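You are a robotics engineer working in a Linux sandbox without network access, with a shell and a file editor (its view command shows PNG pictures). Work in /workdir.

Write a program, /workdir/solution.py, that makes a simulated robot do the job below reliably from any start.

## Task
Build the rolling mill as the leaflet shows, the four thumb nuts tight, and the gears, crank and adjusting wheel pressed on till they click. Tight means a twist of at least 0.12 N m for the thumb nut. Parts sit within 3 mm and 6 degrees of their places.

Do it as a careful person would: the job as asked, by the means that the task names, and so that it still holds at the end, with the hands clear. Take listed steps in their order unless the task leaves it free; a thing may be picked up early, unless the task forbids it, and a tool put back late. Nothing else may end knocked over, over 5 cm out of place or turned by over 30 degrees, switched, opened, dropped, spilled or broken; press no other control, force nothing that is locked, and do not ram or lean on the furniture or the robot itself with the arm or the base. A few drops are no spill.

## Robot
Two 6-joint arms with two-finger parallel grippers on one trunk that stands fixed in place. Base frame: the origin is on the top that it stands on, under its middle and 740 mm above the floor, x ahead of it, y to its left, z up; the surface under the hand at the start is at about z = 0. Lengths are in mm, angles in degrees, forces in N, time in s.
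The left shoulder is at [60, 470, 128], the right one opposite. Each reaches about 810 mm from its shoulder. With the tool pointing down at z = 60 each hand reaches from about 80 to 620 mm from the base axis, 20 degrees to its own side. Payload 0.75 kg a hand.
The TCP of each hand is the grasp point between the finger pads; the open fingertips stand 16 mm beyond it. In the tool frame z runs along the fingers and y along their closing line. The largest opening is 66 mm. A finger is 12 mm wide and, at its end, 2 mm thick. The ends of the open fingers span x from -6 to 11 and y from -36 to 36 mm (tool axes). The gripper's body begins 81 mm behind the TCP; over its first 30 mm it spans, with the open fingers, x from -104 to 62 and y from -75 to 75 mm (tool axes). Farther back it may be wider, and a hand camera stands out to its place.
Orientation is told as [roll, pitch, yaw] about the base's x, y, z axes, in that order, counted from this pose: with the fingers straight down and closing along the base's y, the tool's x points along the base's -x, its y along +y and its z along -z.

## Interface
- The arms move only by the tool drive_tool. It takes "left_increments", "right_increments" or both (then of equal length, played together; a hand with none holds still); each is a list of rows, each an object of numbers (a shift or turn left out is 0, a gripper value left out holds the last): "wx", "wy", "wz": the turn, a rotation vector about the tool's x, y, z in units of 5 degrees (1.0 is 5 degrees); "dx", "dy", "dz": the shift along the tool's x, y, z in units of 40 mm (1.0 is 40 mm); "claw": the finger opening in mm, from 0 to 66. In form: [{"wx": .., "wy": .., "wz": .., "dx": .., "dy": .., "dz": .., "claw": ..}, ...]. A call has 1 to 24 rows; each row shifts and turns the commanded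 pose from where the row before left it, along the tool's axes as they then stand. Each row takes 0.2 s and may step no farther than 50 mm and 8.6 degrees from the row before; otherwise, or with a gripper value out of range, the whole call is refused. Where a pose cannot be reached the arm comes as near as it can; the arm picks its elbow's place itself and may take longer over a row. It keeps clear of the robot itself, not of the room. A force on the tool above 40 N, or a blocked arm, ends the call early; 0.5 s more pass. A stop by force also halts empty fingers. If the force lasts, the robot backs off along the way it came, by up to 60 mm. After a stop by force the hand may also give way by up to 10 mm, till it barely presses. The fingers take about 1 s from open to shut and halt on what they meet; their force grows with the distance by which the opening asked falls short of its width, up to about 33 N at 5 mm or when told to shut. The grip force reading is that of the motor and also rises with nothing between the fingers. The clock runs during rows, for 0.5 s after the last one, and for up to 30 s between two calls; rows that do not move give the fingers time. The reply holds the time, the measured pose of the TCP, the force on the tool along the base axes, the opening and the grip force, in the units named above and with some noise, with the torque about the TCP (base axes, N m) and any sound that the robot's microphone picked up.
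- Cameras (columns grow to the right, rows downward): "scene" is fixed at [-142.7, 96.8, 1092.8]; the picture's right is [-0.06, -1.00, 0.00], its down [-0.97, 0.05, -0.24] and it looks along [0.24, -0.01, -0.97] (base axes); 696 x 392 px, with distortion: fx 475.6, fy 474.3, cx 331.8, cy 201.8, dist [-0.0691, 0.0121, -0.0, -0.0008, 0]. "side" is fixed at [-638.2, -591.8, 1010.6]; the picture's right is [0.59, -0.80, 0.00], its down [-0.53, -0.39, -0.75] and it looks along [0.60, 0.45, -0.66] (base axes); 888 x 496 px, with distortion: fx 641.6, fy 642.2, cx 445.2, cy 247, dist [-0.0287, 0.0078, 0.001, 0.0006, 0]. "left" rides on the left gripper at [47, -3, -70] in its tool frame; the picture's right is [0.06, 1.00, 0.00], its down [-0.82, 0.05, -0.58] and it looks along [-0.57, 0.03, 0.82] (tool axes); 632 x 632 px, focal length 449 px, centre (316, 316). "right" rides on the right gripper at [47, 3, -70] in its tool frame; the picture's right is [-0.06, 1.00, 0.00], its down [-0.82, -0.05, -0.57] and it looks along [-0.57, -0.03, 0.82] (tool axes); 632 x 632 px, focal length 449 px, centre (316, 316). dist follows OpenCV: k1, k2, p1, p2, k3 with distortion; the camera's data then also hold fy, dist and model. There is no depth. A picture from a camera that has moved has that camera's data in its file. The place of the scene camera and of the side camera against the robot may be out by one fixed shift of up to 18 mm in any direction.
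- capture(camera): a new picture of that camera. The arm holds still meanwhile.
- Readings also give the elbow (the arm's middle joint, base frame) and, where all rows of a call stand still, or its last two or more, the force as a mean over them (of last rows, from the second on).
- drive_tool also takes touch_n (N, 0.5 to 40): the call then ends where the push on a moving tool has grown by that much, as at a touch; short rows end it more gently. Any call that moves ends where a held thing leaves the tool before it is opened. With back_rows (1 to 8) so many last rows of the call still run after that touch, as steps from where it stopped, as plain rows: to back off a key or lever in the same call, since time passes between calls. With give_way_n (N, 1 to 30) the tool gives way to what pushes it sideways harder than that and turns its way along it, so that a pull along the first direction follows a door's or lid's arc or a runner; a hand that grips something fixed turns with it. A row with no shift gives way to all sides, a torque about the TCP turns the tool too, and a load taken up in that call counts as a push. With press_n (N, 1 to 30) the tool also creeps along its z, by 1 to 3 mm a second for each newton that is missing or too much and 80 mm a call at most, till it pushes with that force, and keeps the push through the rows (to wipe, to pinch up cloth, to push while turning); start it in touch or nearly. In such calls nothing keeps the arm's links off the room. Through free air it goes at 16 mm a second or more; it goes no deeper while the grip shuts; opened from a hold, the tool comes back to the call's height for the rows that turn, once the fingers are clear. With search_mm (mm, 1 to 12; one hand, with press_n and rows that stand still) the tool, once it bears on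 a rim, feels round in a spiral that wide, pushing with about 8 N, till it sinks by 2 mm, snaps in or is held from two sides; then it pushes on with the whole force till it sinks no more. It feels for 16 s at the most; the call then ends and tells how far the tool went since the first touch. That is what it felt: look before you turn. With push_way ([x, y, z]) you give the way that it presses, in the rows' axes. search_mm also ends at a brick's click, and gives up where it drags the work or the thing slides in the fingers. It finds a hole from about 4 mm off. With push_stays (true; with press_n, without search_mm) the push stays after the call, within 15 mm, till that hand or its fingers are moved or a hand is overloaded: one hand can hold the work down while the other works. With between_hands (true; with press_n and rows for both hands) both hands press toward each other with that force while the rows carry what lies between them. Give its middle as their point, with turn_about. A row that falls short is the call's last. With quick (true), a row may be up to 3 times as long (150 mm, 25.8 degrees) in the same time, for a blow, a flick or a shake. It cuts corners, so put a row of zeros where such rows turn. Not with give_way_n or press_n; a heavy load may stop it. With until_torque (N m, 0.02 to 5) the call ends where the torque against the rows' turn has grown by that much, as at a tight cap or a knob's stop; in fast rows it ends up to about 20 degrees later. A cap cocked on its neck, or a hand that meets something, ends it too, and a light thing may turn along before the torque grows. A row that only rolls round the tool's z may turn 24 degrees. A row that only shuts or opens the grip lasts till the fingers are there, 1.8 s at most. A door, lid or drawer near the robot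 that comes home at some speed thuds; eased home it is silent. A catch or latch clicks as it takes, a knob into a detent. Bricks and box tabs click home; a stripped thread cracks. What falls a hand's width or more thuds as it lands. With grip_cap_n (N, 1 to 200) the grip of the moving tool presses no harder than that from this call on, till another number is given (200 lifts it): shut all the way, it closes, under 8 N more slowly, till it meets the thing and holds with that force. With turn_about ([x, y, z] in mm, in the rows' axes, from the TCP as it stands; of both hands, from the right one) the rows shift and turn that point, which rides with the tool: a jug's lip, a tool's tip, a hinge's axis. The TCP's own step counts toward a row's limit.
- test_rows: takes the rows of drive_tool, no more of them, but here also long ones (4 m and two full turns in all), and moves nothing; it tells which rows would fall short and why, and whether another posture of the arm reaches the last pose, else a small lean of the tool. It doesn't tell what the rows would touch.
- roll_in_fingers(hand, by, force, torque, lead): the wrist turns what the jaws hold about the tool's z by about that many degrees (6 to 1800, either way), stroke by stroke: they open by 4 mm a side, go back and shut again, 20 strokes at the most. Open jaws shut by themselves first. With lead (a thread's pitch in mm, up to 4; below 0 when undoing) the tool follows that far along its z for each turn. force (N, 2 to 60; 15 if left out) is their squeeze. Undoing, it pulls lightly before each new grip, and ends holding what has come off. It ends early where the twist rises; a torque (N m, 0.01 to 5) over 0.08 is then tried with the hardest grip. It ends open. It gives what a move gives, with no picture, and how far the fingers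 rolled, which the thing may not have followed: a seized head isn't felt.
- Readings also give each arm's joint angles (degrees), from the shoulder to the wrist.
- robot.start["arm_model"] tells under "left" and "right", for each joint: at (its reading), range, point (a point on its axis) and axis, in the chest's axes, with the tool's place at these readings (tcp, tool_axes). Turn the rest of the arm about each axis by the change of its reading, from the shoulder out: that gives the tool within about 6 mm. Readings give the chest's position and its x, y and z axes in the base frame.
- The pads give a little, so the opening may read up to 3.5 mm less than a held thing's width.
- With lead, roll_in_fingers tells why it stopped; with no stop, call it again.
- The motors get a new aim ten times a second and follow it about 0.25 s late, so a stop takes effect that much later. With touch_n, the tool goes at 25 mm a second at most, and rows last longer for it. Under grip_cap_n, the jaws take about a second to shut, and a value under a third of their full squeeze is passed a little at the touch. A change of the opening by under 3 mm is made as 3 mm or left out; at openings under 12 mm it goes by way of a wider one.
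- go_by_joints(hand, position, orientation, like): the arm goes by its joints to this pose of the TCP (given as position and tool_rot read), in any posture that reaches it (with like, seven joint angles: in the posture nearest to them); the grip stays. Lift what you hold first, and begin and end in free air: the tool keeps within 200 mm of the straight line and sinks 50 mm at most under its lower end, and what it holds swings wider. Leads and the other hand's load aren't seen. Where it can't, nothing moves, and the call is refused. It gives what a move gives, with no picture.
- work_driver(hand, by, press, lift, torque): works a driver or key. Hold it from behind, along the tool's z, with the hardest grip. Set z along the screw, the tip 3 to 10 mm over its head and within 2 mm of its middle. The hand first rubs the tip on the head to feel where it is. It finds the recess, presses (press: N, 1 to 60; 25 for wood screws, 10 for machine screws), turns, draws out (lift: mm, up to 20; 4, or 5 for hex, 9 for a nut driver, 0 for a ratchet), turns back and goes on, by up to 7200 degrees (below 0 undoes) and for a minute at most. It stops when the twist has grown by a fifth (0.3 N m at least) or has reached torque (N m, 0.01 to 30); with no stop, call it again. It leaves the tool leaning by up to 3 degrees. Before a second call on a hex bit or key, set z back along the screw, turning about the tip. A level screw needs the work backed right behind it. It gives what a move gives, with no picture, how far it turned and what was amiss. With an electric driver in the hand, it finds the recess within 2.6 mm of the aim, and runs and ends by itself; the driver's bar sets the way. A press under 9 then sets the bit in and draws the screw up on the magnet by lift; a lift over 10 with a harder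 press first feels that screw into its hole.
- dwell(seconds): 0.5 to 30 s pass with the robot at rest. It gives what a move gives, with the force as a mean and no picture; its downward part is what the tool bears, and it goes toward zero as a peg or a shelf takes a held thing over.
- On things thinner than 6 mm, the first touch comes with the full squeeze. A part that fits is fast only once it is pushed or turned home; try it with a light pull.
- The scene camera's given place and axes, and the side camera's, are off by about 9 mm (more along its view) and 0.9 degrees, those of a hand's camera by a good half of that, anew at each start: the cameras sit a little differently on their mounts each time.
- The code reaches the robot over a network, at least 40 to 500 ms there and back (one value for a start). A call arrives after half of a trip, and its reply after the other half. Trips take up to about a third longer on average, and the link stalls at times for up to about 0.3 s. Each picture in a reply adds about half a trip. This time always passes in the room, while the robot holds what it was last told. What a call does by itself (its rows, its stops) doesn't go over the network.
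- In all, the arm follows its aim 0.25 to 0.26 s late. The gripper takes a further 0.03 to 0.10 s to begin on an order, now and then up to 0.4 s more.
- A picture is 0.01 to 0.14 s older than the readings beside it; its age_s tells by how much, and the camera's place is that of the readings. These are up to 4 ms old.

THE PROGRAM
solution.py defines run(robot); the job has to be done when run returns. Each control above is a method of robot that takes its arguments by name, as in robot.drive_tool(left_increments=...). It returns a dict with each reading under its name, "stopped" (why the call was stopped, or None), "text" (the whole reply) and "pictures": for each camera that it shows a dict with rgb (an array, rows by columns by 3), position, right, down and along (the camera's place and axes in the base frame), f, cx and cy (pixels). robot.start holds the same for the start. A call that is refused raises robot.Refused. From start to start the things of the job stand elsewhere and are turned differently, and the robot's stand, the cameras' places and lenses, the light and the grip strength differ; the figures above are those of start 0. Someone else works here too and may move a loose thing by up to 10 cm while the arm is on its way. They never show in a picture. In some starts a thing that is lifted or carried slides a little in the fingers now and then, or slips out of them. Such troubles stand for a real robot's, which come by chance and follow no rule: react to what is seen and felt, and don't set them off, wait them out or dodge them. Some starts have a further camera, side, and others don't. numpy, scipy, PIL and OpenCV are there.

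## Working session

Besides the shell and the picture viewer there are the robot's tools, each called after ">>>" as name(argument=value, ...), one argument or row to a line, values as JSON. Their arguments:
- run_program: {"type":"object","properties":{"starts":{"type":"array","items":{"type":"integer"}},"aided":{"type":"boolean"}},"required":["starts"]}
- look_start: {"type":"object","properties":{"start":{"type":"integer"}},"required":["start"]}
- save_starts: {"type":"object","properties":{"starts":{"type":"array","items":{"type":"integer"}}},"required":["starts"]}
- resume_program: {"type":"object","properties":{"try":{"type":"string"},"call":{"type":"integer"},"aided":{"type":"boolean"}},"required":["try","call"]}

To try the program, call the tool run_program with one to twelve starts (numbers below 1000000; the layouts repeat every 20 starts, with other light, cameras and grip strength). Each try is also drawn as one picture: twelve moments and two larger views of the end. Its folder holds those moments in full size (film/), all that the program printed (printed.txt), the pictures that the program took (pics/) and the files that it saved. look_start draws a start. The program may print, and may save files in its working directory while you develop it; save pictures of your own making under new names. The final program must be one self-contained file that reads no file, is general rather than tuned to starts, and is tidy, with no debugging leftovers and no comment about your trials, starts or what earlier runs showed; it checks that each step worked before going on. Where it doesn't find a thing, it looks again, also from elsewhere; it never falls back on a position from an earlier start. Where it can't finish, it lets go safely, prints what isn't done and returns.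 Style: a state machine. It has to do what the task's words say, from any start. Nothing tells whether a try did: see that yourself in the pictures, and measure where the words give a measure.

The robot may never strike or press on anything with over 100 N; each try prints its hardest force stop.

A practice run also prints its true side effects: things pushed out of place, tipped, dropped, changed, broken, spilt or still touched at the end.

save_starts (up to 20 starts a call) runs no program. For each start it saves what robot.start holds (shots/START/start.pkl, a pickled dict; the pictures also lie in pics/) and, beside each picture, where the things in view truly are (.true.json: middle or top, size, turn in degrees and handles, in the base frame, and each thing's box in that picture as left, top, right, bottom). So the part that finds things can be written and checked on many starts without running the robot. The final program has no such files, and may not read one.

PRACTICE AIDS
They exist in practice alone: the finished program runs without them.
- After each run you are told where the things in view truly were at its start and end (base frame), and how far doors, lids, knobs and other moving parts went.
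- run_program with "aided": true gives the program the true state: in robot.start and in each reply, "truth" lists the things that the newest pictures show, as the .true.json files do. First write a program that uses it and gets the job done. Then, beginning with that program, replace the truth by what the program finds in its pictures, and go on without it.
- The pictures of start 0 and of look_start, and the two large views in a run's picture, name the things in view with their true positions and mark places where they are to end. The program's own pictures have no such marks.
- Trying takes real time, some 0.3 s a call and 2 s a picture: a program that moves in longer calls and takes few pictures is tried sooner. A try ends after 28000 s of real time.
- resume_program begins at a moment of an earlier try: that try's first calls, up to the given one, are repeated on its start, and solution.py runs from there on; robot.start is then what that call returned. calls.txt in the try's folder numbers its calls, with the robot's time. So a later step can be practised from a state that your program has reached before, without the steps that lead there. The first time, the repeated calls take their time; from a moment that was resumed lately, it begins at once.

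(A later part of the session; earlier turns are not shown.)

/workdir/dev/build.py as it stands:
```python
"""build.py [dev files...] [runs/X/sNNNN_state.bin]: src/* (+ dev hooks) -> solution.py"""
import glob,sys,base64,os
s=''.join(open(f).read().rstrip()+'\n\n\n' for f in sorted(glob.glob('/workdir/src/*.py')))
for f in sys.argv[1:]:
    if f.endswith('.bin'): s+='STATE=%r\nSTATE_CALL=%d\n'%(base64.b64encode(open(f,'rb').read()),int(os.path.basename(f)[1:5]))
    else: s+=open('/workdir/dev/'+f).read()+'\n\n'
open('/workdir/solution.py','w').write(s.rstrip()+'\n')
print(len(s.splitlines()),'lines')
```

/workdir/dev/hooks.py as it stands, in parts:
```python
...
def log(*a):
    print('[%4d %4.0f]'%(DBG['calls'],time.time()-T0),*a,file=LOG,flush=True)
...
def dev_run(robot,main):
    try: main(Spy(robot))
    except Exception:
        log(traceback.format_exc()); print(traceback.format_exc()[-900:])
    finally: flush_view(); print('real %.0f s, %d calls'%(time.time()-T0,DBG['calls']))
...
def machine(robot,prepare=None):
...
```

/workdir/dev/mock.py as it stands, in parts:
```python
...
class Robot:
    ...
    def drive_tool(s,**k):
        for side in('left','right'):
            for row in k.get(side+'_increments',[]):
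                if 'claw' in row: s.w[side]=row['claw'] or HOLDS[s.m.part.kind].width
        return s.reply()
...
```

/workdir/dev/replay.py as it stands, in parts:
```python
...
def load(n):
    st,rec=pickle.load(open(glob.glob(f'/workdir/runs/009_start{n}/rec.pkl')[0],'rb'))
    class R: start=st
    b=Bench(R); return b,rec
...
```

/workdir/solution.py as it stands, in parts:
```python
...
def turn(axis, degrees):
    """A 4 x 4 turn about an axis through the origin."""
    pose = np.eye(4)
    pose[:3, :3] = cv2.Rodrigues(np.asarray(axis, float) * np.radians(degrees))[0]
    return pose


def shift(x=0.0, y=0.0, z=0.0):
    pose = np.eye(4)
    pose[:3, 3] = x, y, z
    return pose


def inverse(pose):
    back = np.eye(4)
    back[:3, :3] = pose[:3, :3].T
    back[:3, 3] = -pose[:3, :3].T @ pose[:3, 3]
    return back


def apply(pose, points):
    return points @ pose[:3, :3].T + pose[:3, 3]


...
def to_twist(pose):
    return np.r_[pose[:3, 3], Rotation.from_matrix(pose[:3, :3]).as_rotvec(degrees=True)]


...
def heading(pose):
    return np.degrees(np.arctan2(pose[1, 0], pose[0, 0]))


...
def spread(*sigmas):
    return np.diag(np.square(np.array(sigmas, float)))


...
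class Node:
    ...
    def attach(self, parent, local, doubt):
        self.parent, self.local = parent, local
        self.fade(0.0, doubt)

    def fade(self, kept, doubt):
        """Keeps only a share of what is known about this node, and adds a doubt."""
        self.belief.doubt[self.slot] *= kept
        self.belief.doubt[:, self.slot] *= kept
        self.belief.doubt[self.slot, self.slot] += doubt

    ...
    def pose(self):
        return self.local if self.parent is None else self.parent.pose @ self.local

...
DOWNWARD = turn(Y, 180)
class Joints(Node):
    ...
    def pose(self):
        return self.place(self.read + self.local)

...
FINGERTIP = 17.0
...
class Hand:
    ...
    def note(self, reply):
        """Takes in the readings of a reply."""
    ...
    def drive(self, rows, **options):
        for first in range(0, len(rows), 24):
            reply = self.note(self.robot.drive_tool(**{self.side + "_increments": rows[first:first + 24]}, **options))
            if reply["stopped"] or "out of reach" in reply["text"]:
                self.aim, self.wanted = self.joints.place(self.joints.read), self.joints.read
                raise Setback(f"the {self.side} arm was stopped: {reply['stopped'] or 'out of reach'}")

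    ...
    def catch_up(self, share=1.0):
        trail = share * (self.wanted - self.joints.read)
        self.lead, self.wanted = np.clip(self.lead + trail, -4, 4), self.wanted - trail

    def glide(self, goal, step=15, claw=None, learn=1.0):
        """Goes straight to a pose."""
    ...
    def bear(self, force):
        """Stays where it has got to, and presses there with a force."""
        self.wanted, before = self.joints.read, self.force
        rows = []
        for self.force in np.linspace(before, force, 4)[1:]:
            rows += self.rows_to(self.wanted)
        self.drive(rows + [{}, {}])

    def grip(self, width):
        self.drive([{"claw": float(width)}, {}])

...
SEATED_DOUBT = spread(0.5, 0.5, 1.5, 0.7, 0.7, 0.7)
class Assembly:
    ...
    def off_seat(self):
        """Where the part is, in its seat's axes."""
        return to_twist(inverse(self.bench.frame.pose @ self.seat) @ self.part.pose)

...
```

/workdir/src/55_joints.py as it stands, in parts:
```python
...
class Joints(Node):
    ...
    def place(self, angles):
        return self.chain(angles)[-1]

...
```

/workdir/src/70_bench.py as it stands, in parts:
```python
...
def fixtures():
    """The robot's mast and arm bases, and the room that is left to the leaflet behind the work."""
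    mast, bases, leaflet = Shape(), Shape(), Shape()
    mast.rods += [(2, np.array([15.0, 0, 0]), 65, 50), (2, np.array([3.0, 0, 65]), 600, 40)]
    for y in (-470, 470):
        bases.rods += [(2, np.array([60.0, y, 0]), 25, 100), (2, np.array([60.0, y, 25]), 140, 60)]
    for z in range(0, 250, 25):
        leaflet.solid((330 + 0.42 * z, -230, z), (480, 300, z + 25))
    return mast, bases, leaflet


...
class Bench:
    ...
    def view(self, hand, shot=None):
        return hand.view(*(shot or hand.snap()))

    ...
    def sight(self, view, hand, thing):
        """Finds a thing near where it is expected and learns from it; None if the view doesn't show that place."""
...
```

```bash
cd /workdir; cat src/40_view* src/50_belief*; cat dev/mock.py; nproc
```

```text
# ---------------------------------------------------------------- fitting shapes to pictures

DRAWS = 1.3 * np.random.default_rng(0).standard_normal((1500, 6))


@dataclasses.dataclass
class Fit:
    """A shape's pose in one picture, how well its edges were met, and what they tell about it."""
    pose: np.ndarray
    score: float = 0.0
    seen: float = 0.0
    information: np.ndarray = None
    pull: np.ndarray = None


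class View:
    """One picture, the camera's pose, and the things known to stand in it."""

    def __init__(self, picture, pose):
        self.rgb = picture["rgb"]
        self.pose = pose
        self.focal = picture["f"]
        self.centre = np.array([picture["cx"], picture["cy"]]) - 0.5
        self.size = np.array(self.rgb.shape[1::-1])
        self.blind = np.zeros(self.rgb.shape[:2], np.uint8)
        self.standing = []
        image = cv2.GaussianBlur(np.sqrt(self.rgb.astype(np.float32) + 10), (0, 0), 0.7)
        self.slope = [cv2.Scharr(image, cv2.CV_32F, *way) for way in ((1, 0), (0, 1))]
        grain = np.percentile(np.sum(self.slope[0][::3, ::3] ** 2 + self.slope[1][::3, ::3] ** 2, axis=2), 40)
        self.slope = [s / (np.sqrt(grain) + 0.7) for s in self.slope]

    def pixels(self, points):
        """Pixels of points given in the camera's axes."""
        return points[..., :2] / np.maximum(points[..., 2:], 5.0) * self.focal + self.centre

    def project(self, points):
        return self.pixels(apply(inverse(self.pose), points))

    def shows(self, pixels, border=3):
        inside = np.all((pixels > border) & (pixels < self.size - 1 - border), axis=-1)
        at = np.where(inside[..., None], pixels + 0.5, 0).astype(int)
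        return inside & (self.blind[at[..., 1], at[..., 0]] == 0)

    def visible(self, shape, pose):
        """The edge points of a shape that this picture shows: points, directions, rows of its table."""
        eye = inverse(pose) @ self.pose[:, 3]
        points, along, facing = shape.outline(eye[:3])
        rows = np.flatnonzero(facing & self.shows(self.project(apply(pose, points))))
        mouths = points + np.abs(shape.table[:, 13:14]) * Z
        rows = rows[~shape.hides(mouths[rows], eye[:3])]
        for other, other_pose in self.standing:
            back = inverse(other_pose)
            rows = rows[~other.hides(apply(back @ pose, mouths[rows]), (back @ self.pose)[:3, 3])]
        return points[rows], along[rows], rows

    def linearise(self, pose, points, along):
        """Pixels of edge points, the edges' normals there, and how a twist of the pose moves them."""
        local = inverse(self.pose) @ pose
        placed = apply(local, points)
        pixels = self.pixels(placed)
        run = self.pixels(placed + 0.1 * along @ local[:3, :3].T) - pixels
        normals = unit(run[:, ::-1] * [1, -1])
        depth = np.maximum(placed[:, 2:], 5.0)
        outward = -np.sum(normals * (pixels - self.centre), axis=1, keepdims=True)
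        rate = np.hstack([normals * self.focal, outward]) / depth @ local[:3, :3]
        return pixels, normals, np.hstack([rate, np.radians(np.cross(points, rate))]), np.linalg.norm(run, axis=1) * 10

    def edges(self, pixels, normals, bright, reach):
        """Along each normal: the offsets at which the picture has an edge of that direction, and its clarity."""
        offsets = np.arange(-np.ceil(reach) - 1, np.ceil(reach) + 1.5, 0.5)
        line = pixels[:, None] + offsets[None, :, None] * normals[:, None]
        tangent = (normals[:, ::-1] * [1, -1])[:, None]
        gx, gy = (sum(cv2.remap(s, (line + k * tangent).astype(np.float32), None, cv2.INTER_LINEAR,
                                borderMode=cv2.BORDER_REPLICATE) for k in (-1.2, 0, 1.2)) / 3 for s in self.slope)
        nx, ny = normals[:, 0, None, None], normals[:, 1, None, None]
        rise = gx * nx + gy * ny
        height = np.linalg.norm(rise, axis=2) * (rise.sum(axis=2) * bright[:, None] >= 0)
        skew = np.linalg.norm(gx * ny - gy * nx, axis=2)[:, 1:-1]
        before, here, after = height[:, :-2], height[:, 1:-1], height[:, 2:]
        peak = (here >= before) & (here > after) & self.shows(line[:, 1:-1], 1)
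        fine = 0.25 * (before - after) / np.minimum(before - 2 * here + after, -1e-6)
        clarity = np.maximum(here - 1.5 * skew, 0) ** 2
        return offsets[1:-1] + np.clip(fine, -0.5, 0.5), np.where(peak, clarity / (clarity + 4.0), 0)

    def match(self, pixels, normals, bright, blur):
        """The likeliest edge near each point: its offset, and the trust that it earns."""
        offsets, clarity = self.edges(pixels, normals, bright, 2.5 * blur)
        likely = clarity ** 2 * np.exp(-0.5 * (offsets / blur) ** 2)
        total = likely.sum(axis=1)
        return np.sum(likely * offsets, axis=1) / (total + 1e-9), total / (total + 0.15)

    def fit(self, shape, prior, doubt, start=None, blurs=(4, 3, 2, 1.5, 1, 1, 0.8)):
        """Draws a shape onto the picture's edges, held to `prior` with the covariance `doubt`."""
        pose = prior if start is None else start
        stiffness = np.linalg.inv(doubt)
        for step, blur in enumerate(blurs):
            if step % 2 == 0:
                points, along, rows = self.visible(shape, pose)
                if len(rows) < 8:
                    return Fit(pose)
            pixels, normals, rates, stretch = self.linearise(pose, points, along)
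            offsets, trust = self.match(pixels, normals, shape.table[rows, 13], blur)
            length = shape.table[rows, 11] * np.minimum(stretch * shape.spacing, 5.0)
            runs = shape.table[rows, 12].astype(int)
            weights = length * trust
            weights = weights / (15.0 + np.bincount(runs, weights)[runs]) / (0.4 * blur) ** 2
            information = rates.T @ (rates * weights[:, None])
            pull = rates.T @ (weights * offsets)
            twist = np.linalg.solve(information + stiffness, pull - stiffness @ to_twist(inverse(prior) @ pose))
            pose = pose @ from_twist(twist)
        return Fit(pose, np.sum(length * trust) / np.sum(length), np.sum(length), information, pull - information @ twist)

    def field(self):
        """The crisp edges' directions as doubled angles, blurred so that a rough pose already meets them."""
        gx, gy = self.slope
        xx, yy, xy = np.sum(gx * gx, axis=2), np.sum(gy * gy, axis=2), np.sum(gx * gy, axis=2)
        height = np.sqrt(xx + yy)
        crisp = np.maximum(height - 0.8 * cv2.GaussianBlur(height, (0, 0), 2.5), 0) ** 2 * (self.blind == 0)
        field = np.dstack([xx - yy, 2 * xy]) * (crisp / (crisp + 2) / (xx + yy + 1))[..., None]
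        return cv2.GaussianBlur(field.astype(np.float32), (0, 0), 1.6)

    def scan(self, shape, pose, twists):
        """Rough scores of a shape at many small twists off a pose."""
        points, along, rows = self.visible(shape, pose)
        if len(rows) < 20:
            return np.zeros(len(twists))
        points, along, rows = (values[::len(rows) // 120 + 1] for values in (points, along, rows))
        _, normals, _, stretch = self.linearise(pose, points, along)
        moved = points + twists[:, None, :3] + np.cross(np.radians(twists[:, None, 3:]), points)
        field = cv2.remap(self.field, self.project(apply(pose, moved)).astype(np.float32), None, cv2.INTER_LINEAR)
        nx, ny = normals.T
        weights = shape.table[rows, 11] * np.minimum(stretch * shape.spacing, 5.0)
        return (field[..., 0] * (nx * nx - ny * ny) + field[..., 1] * 2 * nx * ny) @ weights / weights.sum()

    def locate(self, shape, prior, doubt):
        """The best fit of a shape that is expected at `prior`, begun from several likely poses."""
        points, along, rows = self.visible(shape, prior)
        if len(rows) < 20:
            return Fit(prior)
        rates = self.linearise(prior, points, along)[2]
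        root = np.linalg.cholesky(doubt)
        twists, starts = DRAWS @ root.T, []
        scores = self.scan(shape, prior, twists) - 0.001 * np.sum(DRAWS ** 2, axis=1)
        for twist in twists[np.argsort(-scores)[:40]]:
            if len(starts) < 8 and all(np.std(rates @ (twist - other)) > 1.8 for other in starts):
                starts.append(twist)
        fits = [self.fit(shape, prior, doubt)]
        fits += [self.fit(shape, prior, doubt, prior @ from_twist(twist), (2.5, 2, 1.5, 1, 1, 0.8)) for twist in starts]
        strain = [np.sum(np.linalg.solve(root, to_twist(inverse(prior) @ fit.pose)) ** 2) for fit in fits]
        return fits[np.argmax([fit.score - 0.002 * cost for fit, cost in zip(fits, strain)])]

    def marked(self, shape, pose):
        """Whether the picture has a shape's holes and ticks, or its edges if it has none of those."""
        points, along, rows = self.visible(shape, pose)
        bright = shape.table[rows, 13]
        telling = (bright != 0) | ~shape.table[:, 13].any()
        if telling.sum() < 10:
            return False
        pixels, normals, _, _ = self.linearise(pose, points[telling], along[telling])
        return self.match(pixels, normals, bright[telling], 1.5)[1].mean() > 0.2

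    def bears_out(self, kind, fit):
        """Whether a fit is good enough, and of the right colour and markings, to be a part of this kind."""
        if kind in (PLAIN, GROOVED) and self.marked(GROOVES, fit.pose) != (kind is GROOVED):
            return False
        return (fit.score > kind.least and self.marked(kind.shape, fit.pose)
                and self.coloured(kind.colour, apply(fit.pose, kind.shape.core)))

    def tones(self):
        red, green, blue = np.moveaxis(cv2.blur(self.rgb.astype(np.float32), (3, 3)) + 2, 2, 0)
        brightness = np.maximum(red, green)
        return np.dstack([np.log(red / green), np.log(green / blue), brightness / np.median(brightness[self.blind == 0])])

    def coloured(self, colour, points):
        """Whether a set of points, or each of several sets, shows a colour on average."""
        pixels = self.project(points)
        shown = self.shows(pixels)[..., None]
        at = np.where(shown, pixels + 0.5, 0).astype(int)
        tone = np.sum(self.tones[at[..., 1], at[..., 0]] * shown, axis=-2) / (shown.sum(axis=-2) + 1e-9)
        red, yellow, brightness = np.moveaxis(tone, -1, 0)
        values = np.stack([np.degrees(np.arctan2(yellow, red)), np.hypot(red, yellow), brightness], axis=-1)
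        low, high = np.transpose(COLOURS[colour])
        return (shown.mean(axis=(-2, -1)) > 0.6) & np.all((values >= low) & (values < high), axis=-1)

    def search(self, kind, low, high, level, headings, most):
        """The likeliest poses of a kind of part that rests at `level` between the corners `low` and `high`."""
        side = 44
        grid = np.array([(x, y, 0) for x in range(1 - side // 2, side // 2, 2) for y in range(1 - side // 2, side // 2, 2)])
        found = []
        for x, y in itertools.product(*(np.arange(a + side / 2, b + side / 2, side) for a, b in zip(low, high))):
            if not self.shows(self.project(grid + [x, y, level])).any():
                continue
            for angle in headings:
                pose = shift(x, y, level + kind.rest) @ turn(Z, angle)
                steps = grid[self.coloured(kind.colour, grid[:, None] + apply(pose, kind.shape.core))]
                if len(steps):
                    scores = self.scan(kind.shape, pose, np.hstack([steps @ pose[:3, :3], 0 * steps]))
                    found.append((scores.max(), shift(*steps[scores.argmax()]) @ pose))
        poses = []
        for score, pose in sorted(found, key=lambda entry: -entry[0]):
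            if score > 0.05 and all(gap > 8 or angle > 20 for gap, angle in (apart(pose, other) for other in poses)):
                poses.append(pose)
                if len(poses) == most:
                    break
        return poses


# ---------------------------------------------------------------- what is believed

PICTURE_DOUBT = spread(0.15, 0.15, 0.25, 0.05, 0.05, 0.05)


class Belief:
    """A Kalman filter over a tree of poses: joints, tools, cameras, the frame and its parts."""

    def __init__(self):
        self.nodes = []
        self.doubt = np.zeros((0, 0))

    def enlist(self, node):
        self.nodes.append(node)
        self.doubt = np.pad(self.doubt, (0, 6))
        return slice(len(self.doubt) - 6, len(self.doubt))

    def rates(self, node):
        """How the state's errors move a node, as a twist in the base frame."""
        rates = np.zeros((6, len(self.doubt)))
        while node is not None:
            rates[:, node.slot] = node.own_rates()
            node = node.parent
        return rates

    def relation(self, camera, node):
        """The rates of a node's pose as a camera sees it, and the doubt of that pose and of a picture of it."""
        rates = carried(inverse(node.pose)) @ (self.rates(node) - self.rates(camera))
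        lens = carried(inverse(node.pose) @ camera.pose)
        return rates, rates @ self.doubt @ rates.T, lens @ PICTURE_DOUBT @ lens.T

    def learn(self, camera, node, fit):
        """Takes in what a fit tells about a node and the camera that saw it."""
        rates, known, noise = self.relation(camera, node)
        surprise = fit.pull - fit.information @ to_twist(inverse(fit.pose) @ node.pose)
        gain = self.doubt @ rates.T @ np.linalg.inv(np.eye(6) + fit.information @ (known + noise))
        change = gain @ surprise
        self.doubt = self.doubt - gain @ fit.information @ rates @ self.doubt
        self.doubt = (self.doubt + self.doubt.T) / 2
        for each in self.nodes:
            each.nudge(change[each.slot])


class Node:
    """A pose that is known only roughly, relative to a parent (None for the base frame)."""

    def __init__(self, belief, parent, local, doubt):
        self.belief = belief
        self.slot = belief.enlist(self)
        self.attach(parent, local, doubt)

    def attach(self, parent, local, doubt):
        self.parent, self.local = parent, local
        self.fade(0.0, doubt)

    def fade(self, kept, doubt):
        """Keeps only a share of what is known about this node, and adds a doubt."""
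        self.belief.doubt[self.slot] *= kept
        self.belief.doubt[:, self.slot] *= kept
        self.belief.doubt[self.slot, self.slot] += doubt

    @property
    def pose(self):
        return self.local if self.parent is None else self.parent.pose @ self.local

    def own_rates(self):
        return carried(self.pose)

    def nudge(self, twist):
        self.local = self.local @ from_twist(twist)


class Thing(Node):
    """The frame or one of its parts."""

    def __init__(self, belief, kind, pose, doubt):
        super().__init__(belief, None, pose, doubt)
        self.kind = kind
        self.built_in = False


"""dry run on a kinematic mock: reach, clearance and code errors on all layouts"""
import glob,json,sys,time
exec(''.join(open(f).read()+'\n\n' for f in sorted(glob.glob('/workdir/src/*.py'))))
np.set_printoptions(precision=1,suppress=True,linewidth=200)
import pickle
DBG={'last':{'left_wrist_force':0,'right_wrist_force':0}}
def log(*a): pass
NAMES={k.name:k for k in STOCK}
def layout(n):
    seen={}
    for f in sorted(glob.glob(f'/workdir/shots/{n}/pics/*.true.json')):
        for t in json.load(open(f))['things']: seen[(t['name'],tuple(t['centre']))]=t
    out=[]; gears=[]
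    for t in seen.values():
        x,y,_=t['centre']
        if t['name']=='mill frame': out.append((FRAME,shift(x,y,0)@turn(Z,t['yaw'])))
        else:
            k=NAMES[t['name']]; yaw=t['yaw']
            if k in(PLAIN,GROOVED): yaw=(yaw%90)-180 if (yaw%90)>45 else (yaw%90)-90; T=shift(x,y,22)@turn(Z,yaw)@shift(-15 if k is PLAIN else -6)
            else: T=shift(x,y,6)@turn(Z,yaw)
            out.append((k,T))
            if k is GEAR: gears.append(T)
    g=max(gears,key=lambda T:T[1,3]); ref=inverse(shift(154.1,-167.4,6)@turn(Z,-96.5))
    out+=[(CRANK,g@ref@shift(91.1,-174.5,6)@turn(Z,-96.5)),(WHEEL,g@ref@shift(134.5,-304.3,6))]
    return out
class Robot:
    Refused=type('Refused',(Exception,),{})
    def __init__(s,n): s.start=pickle.load(open(f'/workdir/shots/{n}/start.pkl','rb')); s.n=0
    def reply(s,text=''):
        s.n+=1; r={'stopped':None,'text':text+' click'}
        for side,h in s.m.bench.hands.items():
            q=h.wanted; T=h.joints.place(q)
            r[side+'_joint angles']=np.insert(q,2,0); r[side+'_position']=T[:3,3]; r[side+'_tool_rot']=Rotation.from_matrix((T@DOWNWARD)[:3,:3]).as_euler('xyz',degrees=True)
            r[side+'_wrist_force']=[0,0,0]; r[side+'_grip_width']=s.w.get(side,66)
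        return r
    w={}
    def drive_tool(s,**k):
        for side in('left','right'):
            for row in k.get(side+'_increments',[]):
                if 'claw' in row: s.w[side]=row['claw'] or HOLDS[s.m.part.kind].width
        return s.reply()
    def go_by_joints(s,**k): return s.reply()
    def roll_in_fingers(s,**k): return s.reply('the twist rose tight')
Bench.view=lambda s,h,shot=None:None
Bench.sight=lambda s,*a,**k:True
old_route=Bench.route
def route(s,hand,goal):
    p=old_route(s,hand,goal); c=s.clearances(hand,p,hand.hull()); e=s.clearances(hand,[hand.wanted,p[-1]],hand.hull()).min(0)
    short=np.minimum(e-1,MARGIN)-c.min(0)
    if c.min()<7: NOTES.append('route %s %s col%d gap %.0f (ends %.0f)'%(M.state,M.step.kind.name[:6] if M.steps else '',c.min(0).argmin(),c.min(),e[c.min(0).argmin()]))
    return p
Bench.route=route
if __name__=='__main__':
  verbose='-v' in sys.argv
  for n in [int(a) for a in sys.argv[1:] if a!='-v'] or range(20):
    r=Robot(n); M=r.m=Assembly(r); b=M.bench; NOTES=[]; t0=time.time(); M.state='park'
    for k,T in layout(n): b.things.append(Thing(b.belief,k,T,np.eye(6)))
    b.frame=[t for t in b.things if t.kind is FRAME][0]
    for h in b.hands.values(): b.park(h)
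    M.hand=b.hands['left']; st=M.choose; minq3=180
    while st:
        M.state=st.__name__; h=M.hand; minq3=min(minq3,h.wanted[2])
        if M.state in('grasp','release','screw'):
            c=b.clearances(h,[h.wanted],h.hull(HOLDS[M.part.kind].width+(14 if M.state=='grasp' else 10))[:len(BODY)+24],M.part)[0]
            c[1]+=6
            if verbose: print(' ',M.state,M.step.kind.name,h.side,'q',h.wanted.round(0),'gap %.1f col %d'%(c.min(),c.argmin()),'body %.0f'%b.clearances(h,[h.wanted],BODY)[0].min())
            elif c.min()<(-1.5 if M.state=='release' else 3) or c[2:5].min()<7: NOTES.append('%s %s gap %.1f col%d'%(M.state,M.step.kind.name[:6],c.min(),c.argmin()))
        if M.state=='grasp' and M.part.kind in(GEAR,CRANK,WHEEL): NOTES.append('%s%.0f'%(M.part.kind.name[0],np.degrees(np.arccos(-M.grip[2,2]))))
        try: st=st()
        except Setback as e: NOTES.append('SETBACK %s %s %s'%(M.state,M.step.kind.name,e)); break
    print(n,b.frame.pose[:2,3],'%.0f'%heading(b.frame.pose),'calls',r.n,'q3 %.0f'%minq3,'%.0fs'%(time.time()-t0),NOTES,flush=True)
2
```

```bash
cd /workdir; tail -60 runs/018_start28/log.txt | cut -c1-330; ls runs/018_start28/*.bin | tail; tail -12 runs/018_start28/calls.txt | cut -c1-200
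```

```text
[ 478 1311]    grip 0 -> 19.4 32.6
[ 480 1318]    sight l thumb nut True 0.66  671 [ 0.35  0.12 -0.82  0.62 -1.24  0.  ]
[ 480 1318] == carry thumb nut inhand [ 0.12 -0.07  0.81 -0.28 -1.36 -0.  ]
[ 481 1323]    travel l [150.81  49.9  199.76] off [-0.31 -0.47  0.61 -0.09  0.03  0.44] q [76. 15. 76.  2. 91. 27.]
[ 481 1323] == align thumb nut inhand [ 0.12 -0.07  0.81 -0.28 -1.36 -0.  ]
[ 482 1325]    sight l thumb nut True 0.54  672 [-0.14 -0.    0.19 -0.05  0.2   0.  ]
[ 482 1325]    sight l frame True 0.75 1686 [-0.1  -0.45  0.27  0.05 -0.02  0.05]
[ 482 1326]    sight l grooved roller True 0.59  155 [-0.36  0.14  0.01  0.01  0.04 -0.  ]
[ 482 1326]    sight l plain roller True 0.72  163 [-0.03  0.04 -0.03  0.   -0.01 -0.02]
[ 482 1326]    sight l yoke True 0.59  765 [-0.69 -0.3   0.44  0.08 -0.07 -0.35]
[ 482 1326]    sight l spacer bearing True 0.65  228 [-0.13  0.15 -0.06  0.07  0.03 -0.1 ]
[ 482 1326]    sight l pressure block True 0.78  310 [ 0.39 -0.05  0.17 -0.01 -0.28  0.03]
[ 482 1326]    sight l bottom bearing True 0.70  113 [ 0.09  0.06  0.05  0.   -0.03  0.  ]
[ 482 1326]    sight l bottom bearing True 0.61  206 [-0.17  0.07 -0.05 -0.02  0.09 -0.04]
[ 485 1333]    creep l 3 off [-0.2 -0.   0.2 -0.1 -0.   0.3]
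[ 486 1334]    sight l thumb nut True 0.54  669 [-0.07 -0.03  0.27  0.05 -0.18 -0.  ]
[ 486 1334]    sight l frame True 0.75 1668 [ 0.22  0.21 -0.04  0.06 -0.15  0.09]
[ 486 1334]    sight l grooved roller True 0.60  145 [-0.1   0.06  0.03  0.    0.02  0.  ]
[ 486 1334]    sight l plain roller True 0.65  133 [ 0.01  0.14 -0.    0.01 -0.01 -0.03]
[ 486 1334]    sight l yoke True 0.63  803 [-0.4  -0.07  0.15  0.13  0.06 -0.4 ]
[ 486 1335]    sight l spacer bearing True 0.64  243 [-0.04  0.04 -0.05  0.04  0.01 -0.06]
[ 486 1335]    sight l pressure block True 0.78  271 [ 0.32  0.03  0.23 -0.07 -0.09  0.08]
[ 486 1335]    sight l bottom bearing True 0.65  230 [-0.14 -0.01 -0.01 -0.    0.12 -0.01]
[ 490 1350]    creep l 4 off [-0.5  0.7 -2.1  0.1  0.5 -0.1]
[ 490 1350] == insert thumb nut inhand [ 0.26 -0.06  0.47 -0.3  -1.33 -0.  ] off seat [-0.49  0.72  8.56  0.08  0.51 -0.07]
[ 491 1359]      feed lag [-0.4  0.7  1.6 -0.   0.1  0. ] dq [ 0.1  0.1  0.2 -0.  -0.3  0.1] F [1.1, -1.7, 8.8]
[ 492 1368]      feed lag [-0.3  0.7  4.  -0.  -0.2  0.1] dq [ 0.1  0.4  0.2  0.  -0.4 -0. ] F [0.8, -0.5, 11.7]
[ 493 1376]      feed lag [-0.2  0.7  6.4 -0.2 -0.6  0.1] dq [ 0.1  0.7  0.2 -0.  -0.3 -0. ] F [0.7, 2.0, 13.4]
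[ 494 1378]    sight l thumb nut True 0.67  649 [ 1.34  0.27  0.06  0.32 -0.62 -0.  ]
[ 494 1379]    sight l frame True 0.75 1732 [ 0.26 -0.03 -0.21  0.05 -0.17  0.14]
[ 494 1379]    sight l grooved roller True 0.63  139 [-0.01 -0.05 -0.   -0.    0.02  0.02]
[ 494 1379]    sight l plain roller True 0.64  131 [ 0.02  0.12 -0.04  0.01 -0.01  0.  ]
[ 494 1379]    sight l yoke True 0.65  640 [-0.12  0.01 -0.1   0.03  0.1  -0.41]
[ 494 1379]    sight l spacer bearing True 0.71  334 [-0.03  0.19  0.02  0.05 -0.02 -0.  ]
[ 494 1379]    sight l pressure block True 0.79  250 [ 0.23 -0.12  0.13 -0.11 -0.07  0.06]
[ 494 1379]    sight l bottom bearing True 0.65  240 [-0.15  0.08  0.01 -0.02  0.07 -0.02]
[ 494 1379] == screw thumb nut inhand [-0.64 -0.15  0.36 -0.44 -2.01 -0.  ] off seat [ 0.44 -0.29  8.75  0.26 -1.17  0.15]
[ 496 1723]   <roll_in_fingers> fingers rolled: 630.0 | strokes: 9
[ 496 1723] ip_width: 65.5
left_gripper_force: 0.0
left_joint angles: [76.2, 15.7, 0.0, 82.0, 2.1, 85.1, -60.5]
left_elbow: [93.2, 335.0, 401.0]
right_position: [319.6, -400.8, 229.1]
right_tool_rot: [-3.0, -3.8, 1.8]
right_wrist_force: [-0.6, -1.0, 0.0]
right_mean force: [-0.04, -0.25, 0.03]
right_wrist_torque: [-0.01, 0.01, 0.01]
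right_grip_width: 66.1
right_gripper_force: 0.1
right_joint angles: [17.9, -19.0, 0.0, 109.6, -3.9, 86.7, 16.3]
right_elbow: [20.2, -483.2, 430.9]
chest position: [0.0, -0.2, 128.0]
chest axes: [[1.0, 0.0, 0.0], [0.0, 1.0, 0.0], [0.0, 0.0, 1.0]]
fingers rolled: 630.0
strokes: 9 [  0.04  -1.25   6.56  -2.15  -0.89 -87.64]
[ 498 1726] == check thumb nut 
[ 499 1727]    grip 66 -> 65.5 0.2
[ 500 1728]    sight l frame True 0.75 1487 [-0.1   0.34  0.16  0.01  0.03  0.06]
[ 500 1728]    sight l thumb nut True 0.77  687 [ 0.04 -0.11  5.94 -0.39  0.17  0.  ]
[ 500 1728] SETBACK the thumb nut is not on its seat
runs/018_start28/s0394_choose.bin
runs/018_start28/s0406_carry.bin
runs/018_start28/s0416_insert.bin
runs/018_start28/s0427_choose.bin
runs/018_start28/s0440_carry.bin
runs/018_start28/s0460_insert.bin
runs/018_start28/s0467_choose.bin
runs/018_start28/s0480_carry.bin
runs/018_start28/s0490_insert.bin
runs/018_start28/s0494_screw.bin
489 710.8 s drive_tool
490 711.8 s drive_tool
491 712.8 s drive_tool
492 713.9 s drive_tool
493 714.9 s drive_tool
494 714.9 s capture
495 717.3 s drive_tool
496 799.3 s roll_in_fingers
497 800.5 s drive_tool
498 801.4 s go_by_joints
499 802.3 s drive_tool
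500 802.4 s capture
```

```bash
cd /workdir; python3 - <<'E'
import re
p='src/70_bench.py'; s=open(p).read()
s=s.replace("""    mast.rods += [(2, np.array([15.0, 0, 0]), 65, 50), (2, np.array([3.0, 0, 65]), 600, 40)]
""","""    mast.rods += [(2, np.array([5.0, 0, 0]), 55, 55), (2, np.array([0.0, 0, 55]), 70, 42)]
    mast.rods += [(2, np.array([-0.25 * (z - 125), 0, z]), 50, 34) for z in range(125, 500, 50)]
""")
open(p,'w').write(s)
E
cat > dev/x_screw.py <<'E'
def roll(h,deg,pace=24,before=(),after=({},),**o):
    n=int(abs(deg)/pace-1e-6)+1
    rows=list(before)+[{'wz':deg/n/5}]*n+list(after)
    r=h.note(h.robot.drive_tool(**{h.side+'_increments':rows},**o))
    h.aim=h.aim@turn(Z,deg); h.wanted=h.wanted+[0,0,0,0,0,h.joints.sign*deg]
    return r
def rep(m,tag,r):
    h=m.hand; off=to_twist(inverse(m.bench.frame.pose@m.seat)@h.tool.pose@inverse(m.grip))
    P=inverse(m.bench.frame.pose@m.seat)@h.tool.pose
    log(tag,'t',r['t'],'tip',apply(P,FINGERTIP*Z),'tilt',np.degrees(P[:2,2]),'lag',(h.wanted-h.joints.read),'w',h.width,r[h.side+'_gripper_force'],'F',h.felt,'T',r[h.side+'_wrist_torque'],r['stopped'])
def experiment(m):
    h=m.hand; b=m.bench; sg=h.joints.sign; R=h.robot
    now=lambda: sg*h.wanted[5]
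    for d in (165-now(),-165-now()):
        log(R.test_rows(**{h.side+'_increments':[{'wz':d/12/5}]*12})['text'][:400])
    h.bear(3*m.way); rep(m,'bear',DBG['last'])
    r=roll(h,150-now(),12); rep(m,'first',r)
    def height():
        v=b.view(h); m.part.fade(1,spread(.1,.1,1,.1,.1,0)); b.sight(v,h,b.frame); b.sight(v,h,m.part); log('   nut',m.off_seat()); return m.off_seat()[2]
    h.force=np.zeros(3); h.held=None
    m.part.attach(b.frame,m.seat@shift(z=8.2),SEATED_DOUBT)
    def back():
        r=roll(h,-150-now(),before=[{'claw':31},{}]); rep(m,'back',r)
        return height()
    def centre():
        P=b.frame.pose@m.seat; T=inverse(P)@h.tool.pose
        goal=P@turn(Z,heading(T@DOWNWARD))@shift(z=max(m.off_seat()[2]+2.5,4))@DOWNWARD@shift(z=-FINGERTIP)
        h.catch_up(); h.glide(goal,learn=0); rep(m,'centre',DBG['last'])
    z=back()
    for k in range(12):
        if z<1.4: break
        centre()
        r=roll(h,150-now(),before=[{'claw':18.7},{}]); rep(m,'turn',r)
        z=back()
    for k in range(3):
        centre(); h.grip(18.7); hit=0
        while now()<140 and hit<3:
            r=roll(h,20,10,after=()); rep(m,'slow',r)
            hit+=abs(r[h.side+'_wrist_torque'][2])>0.13
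        if hit: break
        back()
    back(); centre(); h.grip(0)
    for k in range(6): r=roll(h,4,2,after=({},{})); rep(m,'hard',r)
    r=roll(h,30,5); rep(m,'hard',r)
    r=R.dwell(seconds=1); rep(m,'dwell',r)
    back(); centre(); h.grip(0)
    r=roll(h,60,5,until_torque=0.2); rep(m,'until',r)
    h.grip(31); h.drive([{'dz':-.4},{'dz':-.4},{}]); rep(m,'up',DBG['last']); height()
def run(robot):
    def prep(m):
        def screw(): experiment(m)
        return screw
    dev_run(robot,lambda r: machine(r,prep))
E
python3 dev/build.py runs/018_start28/s0494_screw.bin hooks.py x_screw.py; python3 - <<'E'
import pickle,sys,os
os.chdir('/tmp')
g={}
exec(open('/workdir/solution.py').read(),g)
class R: start=pickle.load(open('/workdir/shots/8/start.pkl','rb')); Refused=Exception
m,st=g['load_state'](g['Spy'](R()),g['STATE']); print(st,m.step,m.off_seat(),m.hand.wanted)
E
```

```text
1639 lines
<bound method Assembly.screw of <Assembly object at 0x7f36854b86e0>> Step(kind=Kind(name='thumb nut', shape=<Shape object at 0x7f3685de7750>, colour='brass', period=0, weight=0.3, rest=0.0, least=0.55), side='left', seat=array([[  1. ,   0. ,   0. , -40. ],
       [  0. ,   1. ,   0. , -22. ],
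       [  0. ,   0. ,   1. , 135.7],
       [  0. ,   0. ,   0. ,   1. ]]), stroke=9.5, reach=16, early=0.0, manner='screw') [ 0.44 -0.29  8.75  0.26 -1.17  0.15] [76.3  15.2  83.6   2.2  83.26 27.23]
```

>>> resume_program(
  try="018_start28",
  call=494,
)

```text
start 28: the program ran to its end; ended at 751 s after 18 calls; force stops 0; side effects: none; picture: runs/019_start28/film.png
truly, at the start (base frame, mm): mill frame middle [173.0, 8.0, 73.0], turned -94.0 degrees; bottom bearing middle [84.0, 275.0, 16.0], turned -80.0 degrees; bottom bearing middle [168.0, 291.0, 16.0], turned -80.0 degrees; spacer bearing middle [94.0, 224.0, 23.0], turned -80.0 degrees; spacer bearing middle [177.0, 240.0, 23.0], turned -80.0 degrees; pressure block middle [103.0, 173.0, 17.0], turned -80.0 degrees; pressure block middle [187.0, 189.0, 17.0], turned -80.0 degrees; plain roller middle [216.0, -234.0, 22.0], turned 3.0 degrees; grooved roller middle [280.0, -222.0, 22.0], turned 3.0 degrees; yoke middle [257.0, 254.0, 22.0], turned -80.0 degrees; thumb nut middle [29.0, -160.0, 13.0], turned -87.0 degrees; thumb nut middle [31.0, -212.0, 13.0], turned -87.0 degrees; thumb nut middle [34.0, -264.0, 13.0], turned -87.0 degrees; thumb nut middle [37.0, -316.0, 13.0], turned -87.0 degrees; gear middle [145.0, -158.0, 13.0], turned -87.0 degrees; gear middle [148.0, -224.0, 13.0], turned -87.0 degrees
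truly, at the end (base frame, mm): mill frame middle [173.0, 8.0, 73.0], turned -94.0 degrees; bottom bearing middle [175.0, 48.0, 60.0], turned 86.0 degrees; bottom bearing middle [170.0, -32.0, 60.0], turned -94.0 degrees; spacer bearing middle [176.0, 49.0, 87.0], turned 86.0 degrees; spacer bearing middle [171.0, -31.0, 87.0], turned -94.0 degrees; pressure block middle [176.0, 49.0, 114.0], turned -94.0 degrees; pressure block middle [170.0, -32.0, 114.0], turned -94.0 degrees; plain roller middle [172.0, -6.0, 70.0], turned -4.0 degrees; grooved roller middle [173.0, 3.0, 103.0], turned -4.0 degrees; yoke middle [173.0, 9.0, 140.0], turned -94.0 degrees; thumb nut middle [29.0, -160.0, 13.0], turned -87.0 degrees; thumb nut middle [154.0, 50.0, 148.0], turned 2.0 degrees; thumb nut middle [34.0, -264.0, 13.0], turned -87.0 degrees; thumb nut middle [37.0, -316.0, 13.0], turned -87.0 degrees; gear middle [145.0, -158.0, 13.0], turned -87.0 degrees; gear middle [148.0, -224.0, 13.0], turned -87.0 degrees
SETBACK screw a pose is out of the left arm's reach
real 1220 s, 512 calls
```

```bash
cd /workdir; cat runs/019_start28/log.txt | cut -c1-400; ls runs/019_start28
```

```text
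[ 494 1069] == screw thumb nut inhand [-0.64 -0.15  0.36 -0.44 -2.01 -0.  ] off seat [ 0.44 -0.29  8.75  0.26 -1.17  0.15]
[ 495 1070]   <test_rows> every row is in reach
[ 495 1070] every row is in reach
[ 496 1071]   <test_rows> every row is in reach
[ 496 1071] every row is in reach
[ 497 1085] bear t 716.8 tip [-0.34  0.42 11.58] tilt [-0.63 -0.77] lag [ 0.18 -0.02  0.02 -0.07  0.03 -0.1 ] w 18.3 33.0 F [ 1.2 -1.4  9.4] T [0.15, -0.02, -0.07] None
[ 498 1114] first t 720.6 tip [ 0.92  1.16 10.83] tilt [ 0.14 -0.69] lag [ 0.25 -0.18  0.11  0.15  0.51 -0.52] w 18.3 33.1 F [-0.2 -1.4  3.9] T [-0.03, -0.17, 0.13] None
[ 499 1122] back t 725.0 tip [-2.66  1.4   3.24] tilt [-1.37 -0.55] lag [ 0.12 -0.74 -0.55  0.1   0.31  0.16] w 31.3 0.1 F [ 0.5 -1.7  1. ] T [0.04, -0.02, -0.08] None
[ 500 1123]    sight l frame True 0.78  591 [ 0.59 -0.2  -0.52  0.06 -0.06 -0.08]
[ 500 1123]    sight l thumb nut True 0.72  913 [ 0.3   0.25  0.07  0.66  0.94 -0.01]
[ 500 1123]    nut [ 0.19  0.2   8.27  0.64  0.9  -0.  ]
[ 501 1124] centre t 726.4 tip [-0.3  -1.9  18.51] tilt [ 0.98 -0.24] lag [-0.26  0.91  0.17  0.   -0.07 -0.55] w 31.3 0.1 F [ 0.4 -1.8 -1.9] T [0.05, -0.01, 0.05] None
[ 502 1150] turn t 730.4 tip [-0.    0.67 19.51] tilt [ 1.06 -0.06] lag [ 0.07  0.98  0.26  0.17 -0.23 -0.77] w 19.1 6.0 F [ 1.1 -0.4  0.1] T [0.08, 0.07, 0.11] None
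[ 503 1158] back t 734.4 tip [ 0.36 -1.61 20.33] tilt [ 1.25 -0.22] lag [-0.24  1.03  0.35  0.08 -0.12 -0.06] w 31.0 0.2 F [-0.1 -2.1 -0.5] T [0.0, -0.03, -0.06] None
[ 504 1159]    sight l frame True 0.72  677 [-0.15 -0.36 -0.27  0.02  0.08 -0.15]
[ 504 1159]    sight l thumb nut True 0.68  807 [ 0.01 -0.28 -0.29 -0.07  0.14  0.  ]
[ 504 1159]    nut [ 0.2   0.15  8.1   0.57  1.   -0.  ]
[ 505 1160] centre t 735.9 tip [0.07 3.9  8.94] tilt [-0.13 -0.12] lag [ 0.59  0.04 -0.37 -0.15  0.24  0.08] w 31.0 0.0 F [-0.3 -0.2  0.8] T [0.04, 0.01, 0.05] None
[ 506 1189] turn t 740.1 tip [-1.42  0.6   7.11] tilt [-0.54 -0.2 ] lag [ 0.3  -0.21 -0.38 -0.38  0.09 -0.06] w 20.0 11.0 F [-1.2 -0.7  2.2] T [-0.03, -0.01, 0.1] None
[ 507 1196] back t 744.0 tip [-1.15  3.11  6.11] tilt [-0.71  0.01] lag [ 0.45 -0.28 -0.47 -0.15  0.05  0.44] w 31.0 0.0 F [-0.6  0.8  0.8] T [0.01, 0.05, -0.05] None
[ 508 1197]    sight l frame True 0.79  594 [-0.19  0.21 -0.33  0.02  0.02 -0.04]
[ 508 1197]    sight l thumb nut True 0.72  898 [ 0.01  0.35 -1.63  0.2  -0.05 -0.  ]
[ 508 1197]    nut [ 0.19  0.26  6.78  0.74  0.95 -0.  ]
[ 509 1199] centre t 745.5 tip [0.16 1.11 6.96] tilt [-0.13  0.  ] lag [ 0.16 -0.14 -0.25 -0.03  0.26  0.15] w 31.0 0.1 F [ 1.8 -5.1  1.2] T [0.05, 0.03, -0.07] None
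[ 510 1213]   <drive_tool> stopped in row 9 (left hand): the held thing left the tool; the commanded pose is now the measured one
[ 510 1213] turn t 748.4 tip [-0.93  0.65  7.25] tilt [-0.55  0.4 ] lag [  -0.     -0.07   -0.29    0.21   -0.14 -161.83] w 18.3 33.2 F [-0.7 -0.6  1.5] T [-0.05, 0.02, -0.06] stopped in row 9 (left hand): the held thing left the tool; the commanded pose is now the measured one
[ 511 1218]   <drive_tool> left hand out of reach, approached as far as the arm can: row 10 (row 10: joint 6 at its end (1 is at the shoulder); short by 0.0 mm and 21.0 degrees)
[ 511 1218] back t 751.2 tip [-2.    0.77  7.45] tilt [-0.52  0.29] lag [ -0.01  -0.09  -0.22   0.13  -0.28 -25.04] w 31.3 0.0 F [-0.8  0.1  0. ] T [0.05, 0.02, -0.05] None
[ 512 1220]    sight l frame True 0.78  743 [-0.12  0.01  0.42 -0.06  0.02  0.08]
[ 512 1220]    sight l thumb nut True 0.71  892 [ 0.03 -0.25 -0.67  0.06 -0.01  0.  ]
[ 512 1220]    nut [ 0.16  0.15  5.94  0.81  0.94 -0.  ]
[ 512 1220] SETBACK a pose is out of the left arm's reach
arm.pkl
calls.txt
film
film.png
log.txt
pics
printed.txt
s0494_screw.bin
solution.py
v0500.jpg
v0504.jpg
v0508.jpg
v0512.jpg
```

```bash
cd /workdir; cat > dev/x_screw.py <<'E'
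def roll(h,to,pace=24,before=(),after=(),**o):
    deg=to-h.joints.sign*h.joints.read[5]
    n=int(abs(deg)/pace-1e-6)+1
    rows=list(before)+[{'wz':deg/n/5}]*n+list(after)
    return h.note(h.robot.drive_tool(**{h.side+'_increments':rows},**o))
def rep(m,tag,r):
    h=m.hand
    P=inverse(m.bench.frame.pose@m.seat)@h.tool.pose
    T=np.array(r[h.side+'_wrist_torque'])@h.joints.place(h.joints.read)[:3,2]
    log(tag,'t',r['t'],'roll %.1f'%(h.joints.sign*h.joints.read[5]),'tip',apply(P,FINGERTIP*Z),'tilt',np.degrees(P[:2,2]),'w',h.width,r[h.side+'_gripper_force'],'F',h.felt,'T %.2f'%-T,r['stopped'])
    return -T
def experiment(m):
    h=m.hand; b=m.bench; sg=h.joints.sign; R=h.robot
    now=lambda: sg*h.joints.read[5]
    h.bear(0*m.way); rep(m,'bear',DBG['last'])
    r=roll(h,155,16); rep(m,'first',r)
    def height():
        v=b.view(h); m.part.fade(1,spread(.1,.1,1,.1,.1,0)); b.sight(v,h,b.frame); b.sight(v,h,m.part); log('   nut',m.off_seat()); return m.off_seat()[2]
    h.force=np.zeros(3); h.held=None
    m.part.attach(b.frame,m.seat@shift(z=8.2),SEATED_DOUBT)
    def back(look=True):
        e=apply(inverse(h.tool.pose)@b.frame.pose@m.seat,6*Z)-FINGERTIP*Z
        r=roll(h,-155,before=[{'claw':31}]); rep(m,'back',r)
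        return height() if look else None
    def centre():
        e=apply(inverse(h.tool.pose)@b.frame.pose@m.seat,6*Z)-FINGERTIP*Z
        e=0.6*np.sign(e)*np.maximum(np.abs(e)-[.5,.5,1],0)/40
        return [dict(zip(('dx','dy','dz'),e.tolist()))]
    z=back()
    for k in range(12):
        if z<1.5: break
        r=roll(h,155,before=centre()+[{'claw':0}],grip_cap_n=(12 if k%2 else 200)); rep(m,'turn',r)
        z=back()
    for k in range(3):
        h.drive(centre()+[{'claw':0},{}],grip_cap_n=12); hit=0
        while now()<140 and hit<3:
            r=roll(h,now()+20,10); hit+=rep(m,'slow',r)>0.16
        if hit: break
        back()
    back(); h.drive(centre()+[{'claw':0},{}],grip_cap_n=200)
    for k in range(6): r=roll(h,now()+4,2); rep(m,'hard',r)
    r=roll(h,now()+30,5); rep(m,'hard',r)
    r=R.dwell(seconds=1); rep(m,'dwell',r)
    back(); h.drive(centre()+[{'claw':0},{}])
    r=roll(h,now()+60,5,until_torque=0.2); rep(m,'until',r)
    h.grip(31); h.drive([{'dz':-.4},{'dz':-.4},{}]); rep(m,'up',DBG['last']); height()
def run(robot):
    def prep(m):
        def screw(): experiment(m)
        return screw
    dev_run(robot,lambda r: machine(r,prep))
E
python3 dev/build.py runs/018_start28/s0494_screw.bin hooks.py x_screw.py
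```

```text
1637 lines
```

>>> resume_program(
  try="018_start28",
  call=494,
)

```text
start 28: the program ran to its end; ended at 844 s after 64 calls; force stops 0; side effects: none; picture: runs/020_start28/film.png
truly, at the start (base frame, mm): mill frame middle [173.0, 8.0, 73.0], turned -94.0 degrees; bottom bearing middle [84.0, 275.0, 16.0], turned -80.0 degrees; bottom bearing middle [168.0, 291.0, 16.0], turned -80.0 degrees; spacer bearing middle [94.0, 224.0, 23.0], turned -80.0 degrees; spacer bearing middle [177.0, 240.0, 23.0], turned -80.0 degrees; pressure block middle [103.0, 173.0, 17.0], turned -80.0 degrees; pressure block middle [187.0, 189.0, 17.0], turned -80.0 degrees; plain roller middle [216.0, -234.0, 22.0], turned 3.0 degrees; grooved roller middle [280.0, -222.0, 22.0], turned 3.0 degrees; yoke middle [257.0, 254.0, 22.0], turned -80.0 degrees; thumb nut middle [29.0, -160.0, 13.0], turned -87.0 degrees; thumb nut middle [31.0, -212.0, 13.0], turned -87.0 degrees; thumb nut middle [34.0, -264.0, 13.0], turned -87.0 degrees; thumb nut middle [37.0, -316.0, 13.0], turned -87.0 degrees; gear middle [145.0, -158.0, 13.0], turned -87.0 degrees; gear middle [148.0, -224.0, 13.0], turned -87.0 degrees
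truly, at the end (base frame, mm): mill frame middle [172.0, 8.0, 73.0], turned -93.0 degrees; bottom bearing middle [174.0, 48.0, 60.0], turned 87.0 degrees; bottom bearing middle [170.0, -32.0, 60.0], turned -93.0 degrees; spacer bearing middle [174.0, 48.0, 87.0], turned 87.0 degrees; spacer bearing middle [170.0, -32.0, 87.0], turned -93.0 degrees; pressure block middle [174.0, 48.0, 114.0], turned -93.0 degrees; pressure block middle [170.0, -32.0, 114.0], turned -93.0 degrees; plain roller middle [171.0, -7.0, 70.0], turned -3.0 degrees; grooved roller middle [171.0, 0.0, 103.0], turned -3.0 degrees; yoke middle [172.0, 8.0, 140.0], turned -93.0 degrees; thumb nut middle [29.0, -160.0, 13.0], turned -87.0 degrees; thumb nut middle [152.0, 49.0, 144.0], turned -164.0 degrees; thumb nut middle [34.0, -264.0, 13.0], turned -87.0 degrees; thumb nut middle [37.0, -316.0, 13.0], turned -87.0 degrees; gear middle [145.0, -158.0, 13.0], turned -87.0 degrees; gear middle [148.0, -224.0, 13.0], turned -87.0 degrees
real 390 s, 558 calls
```

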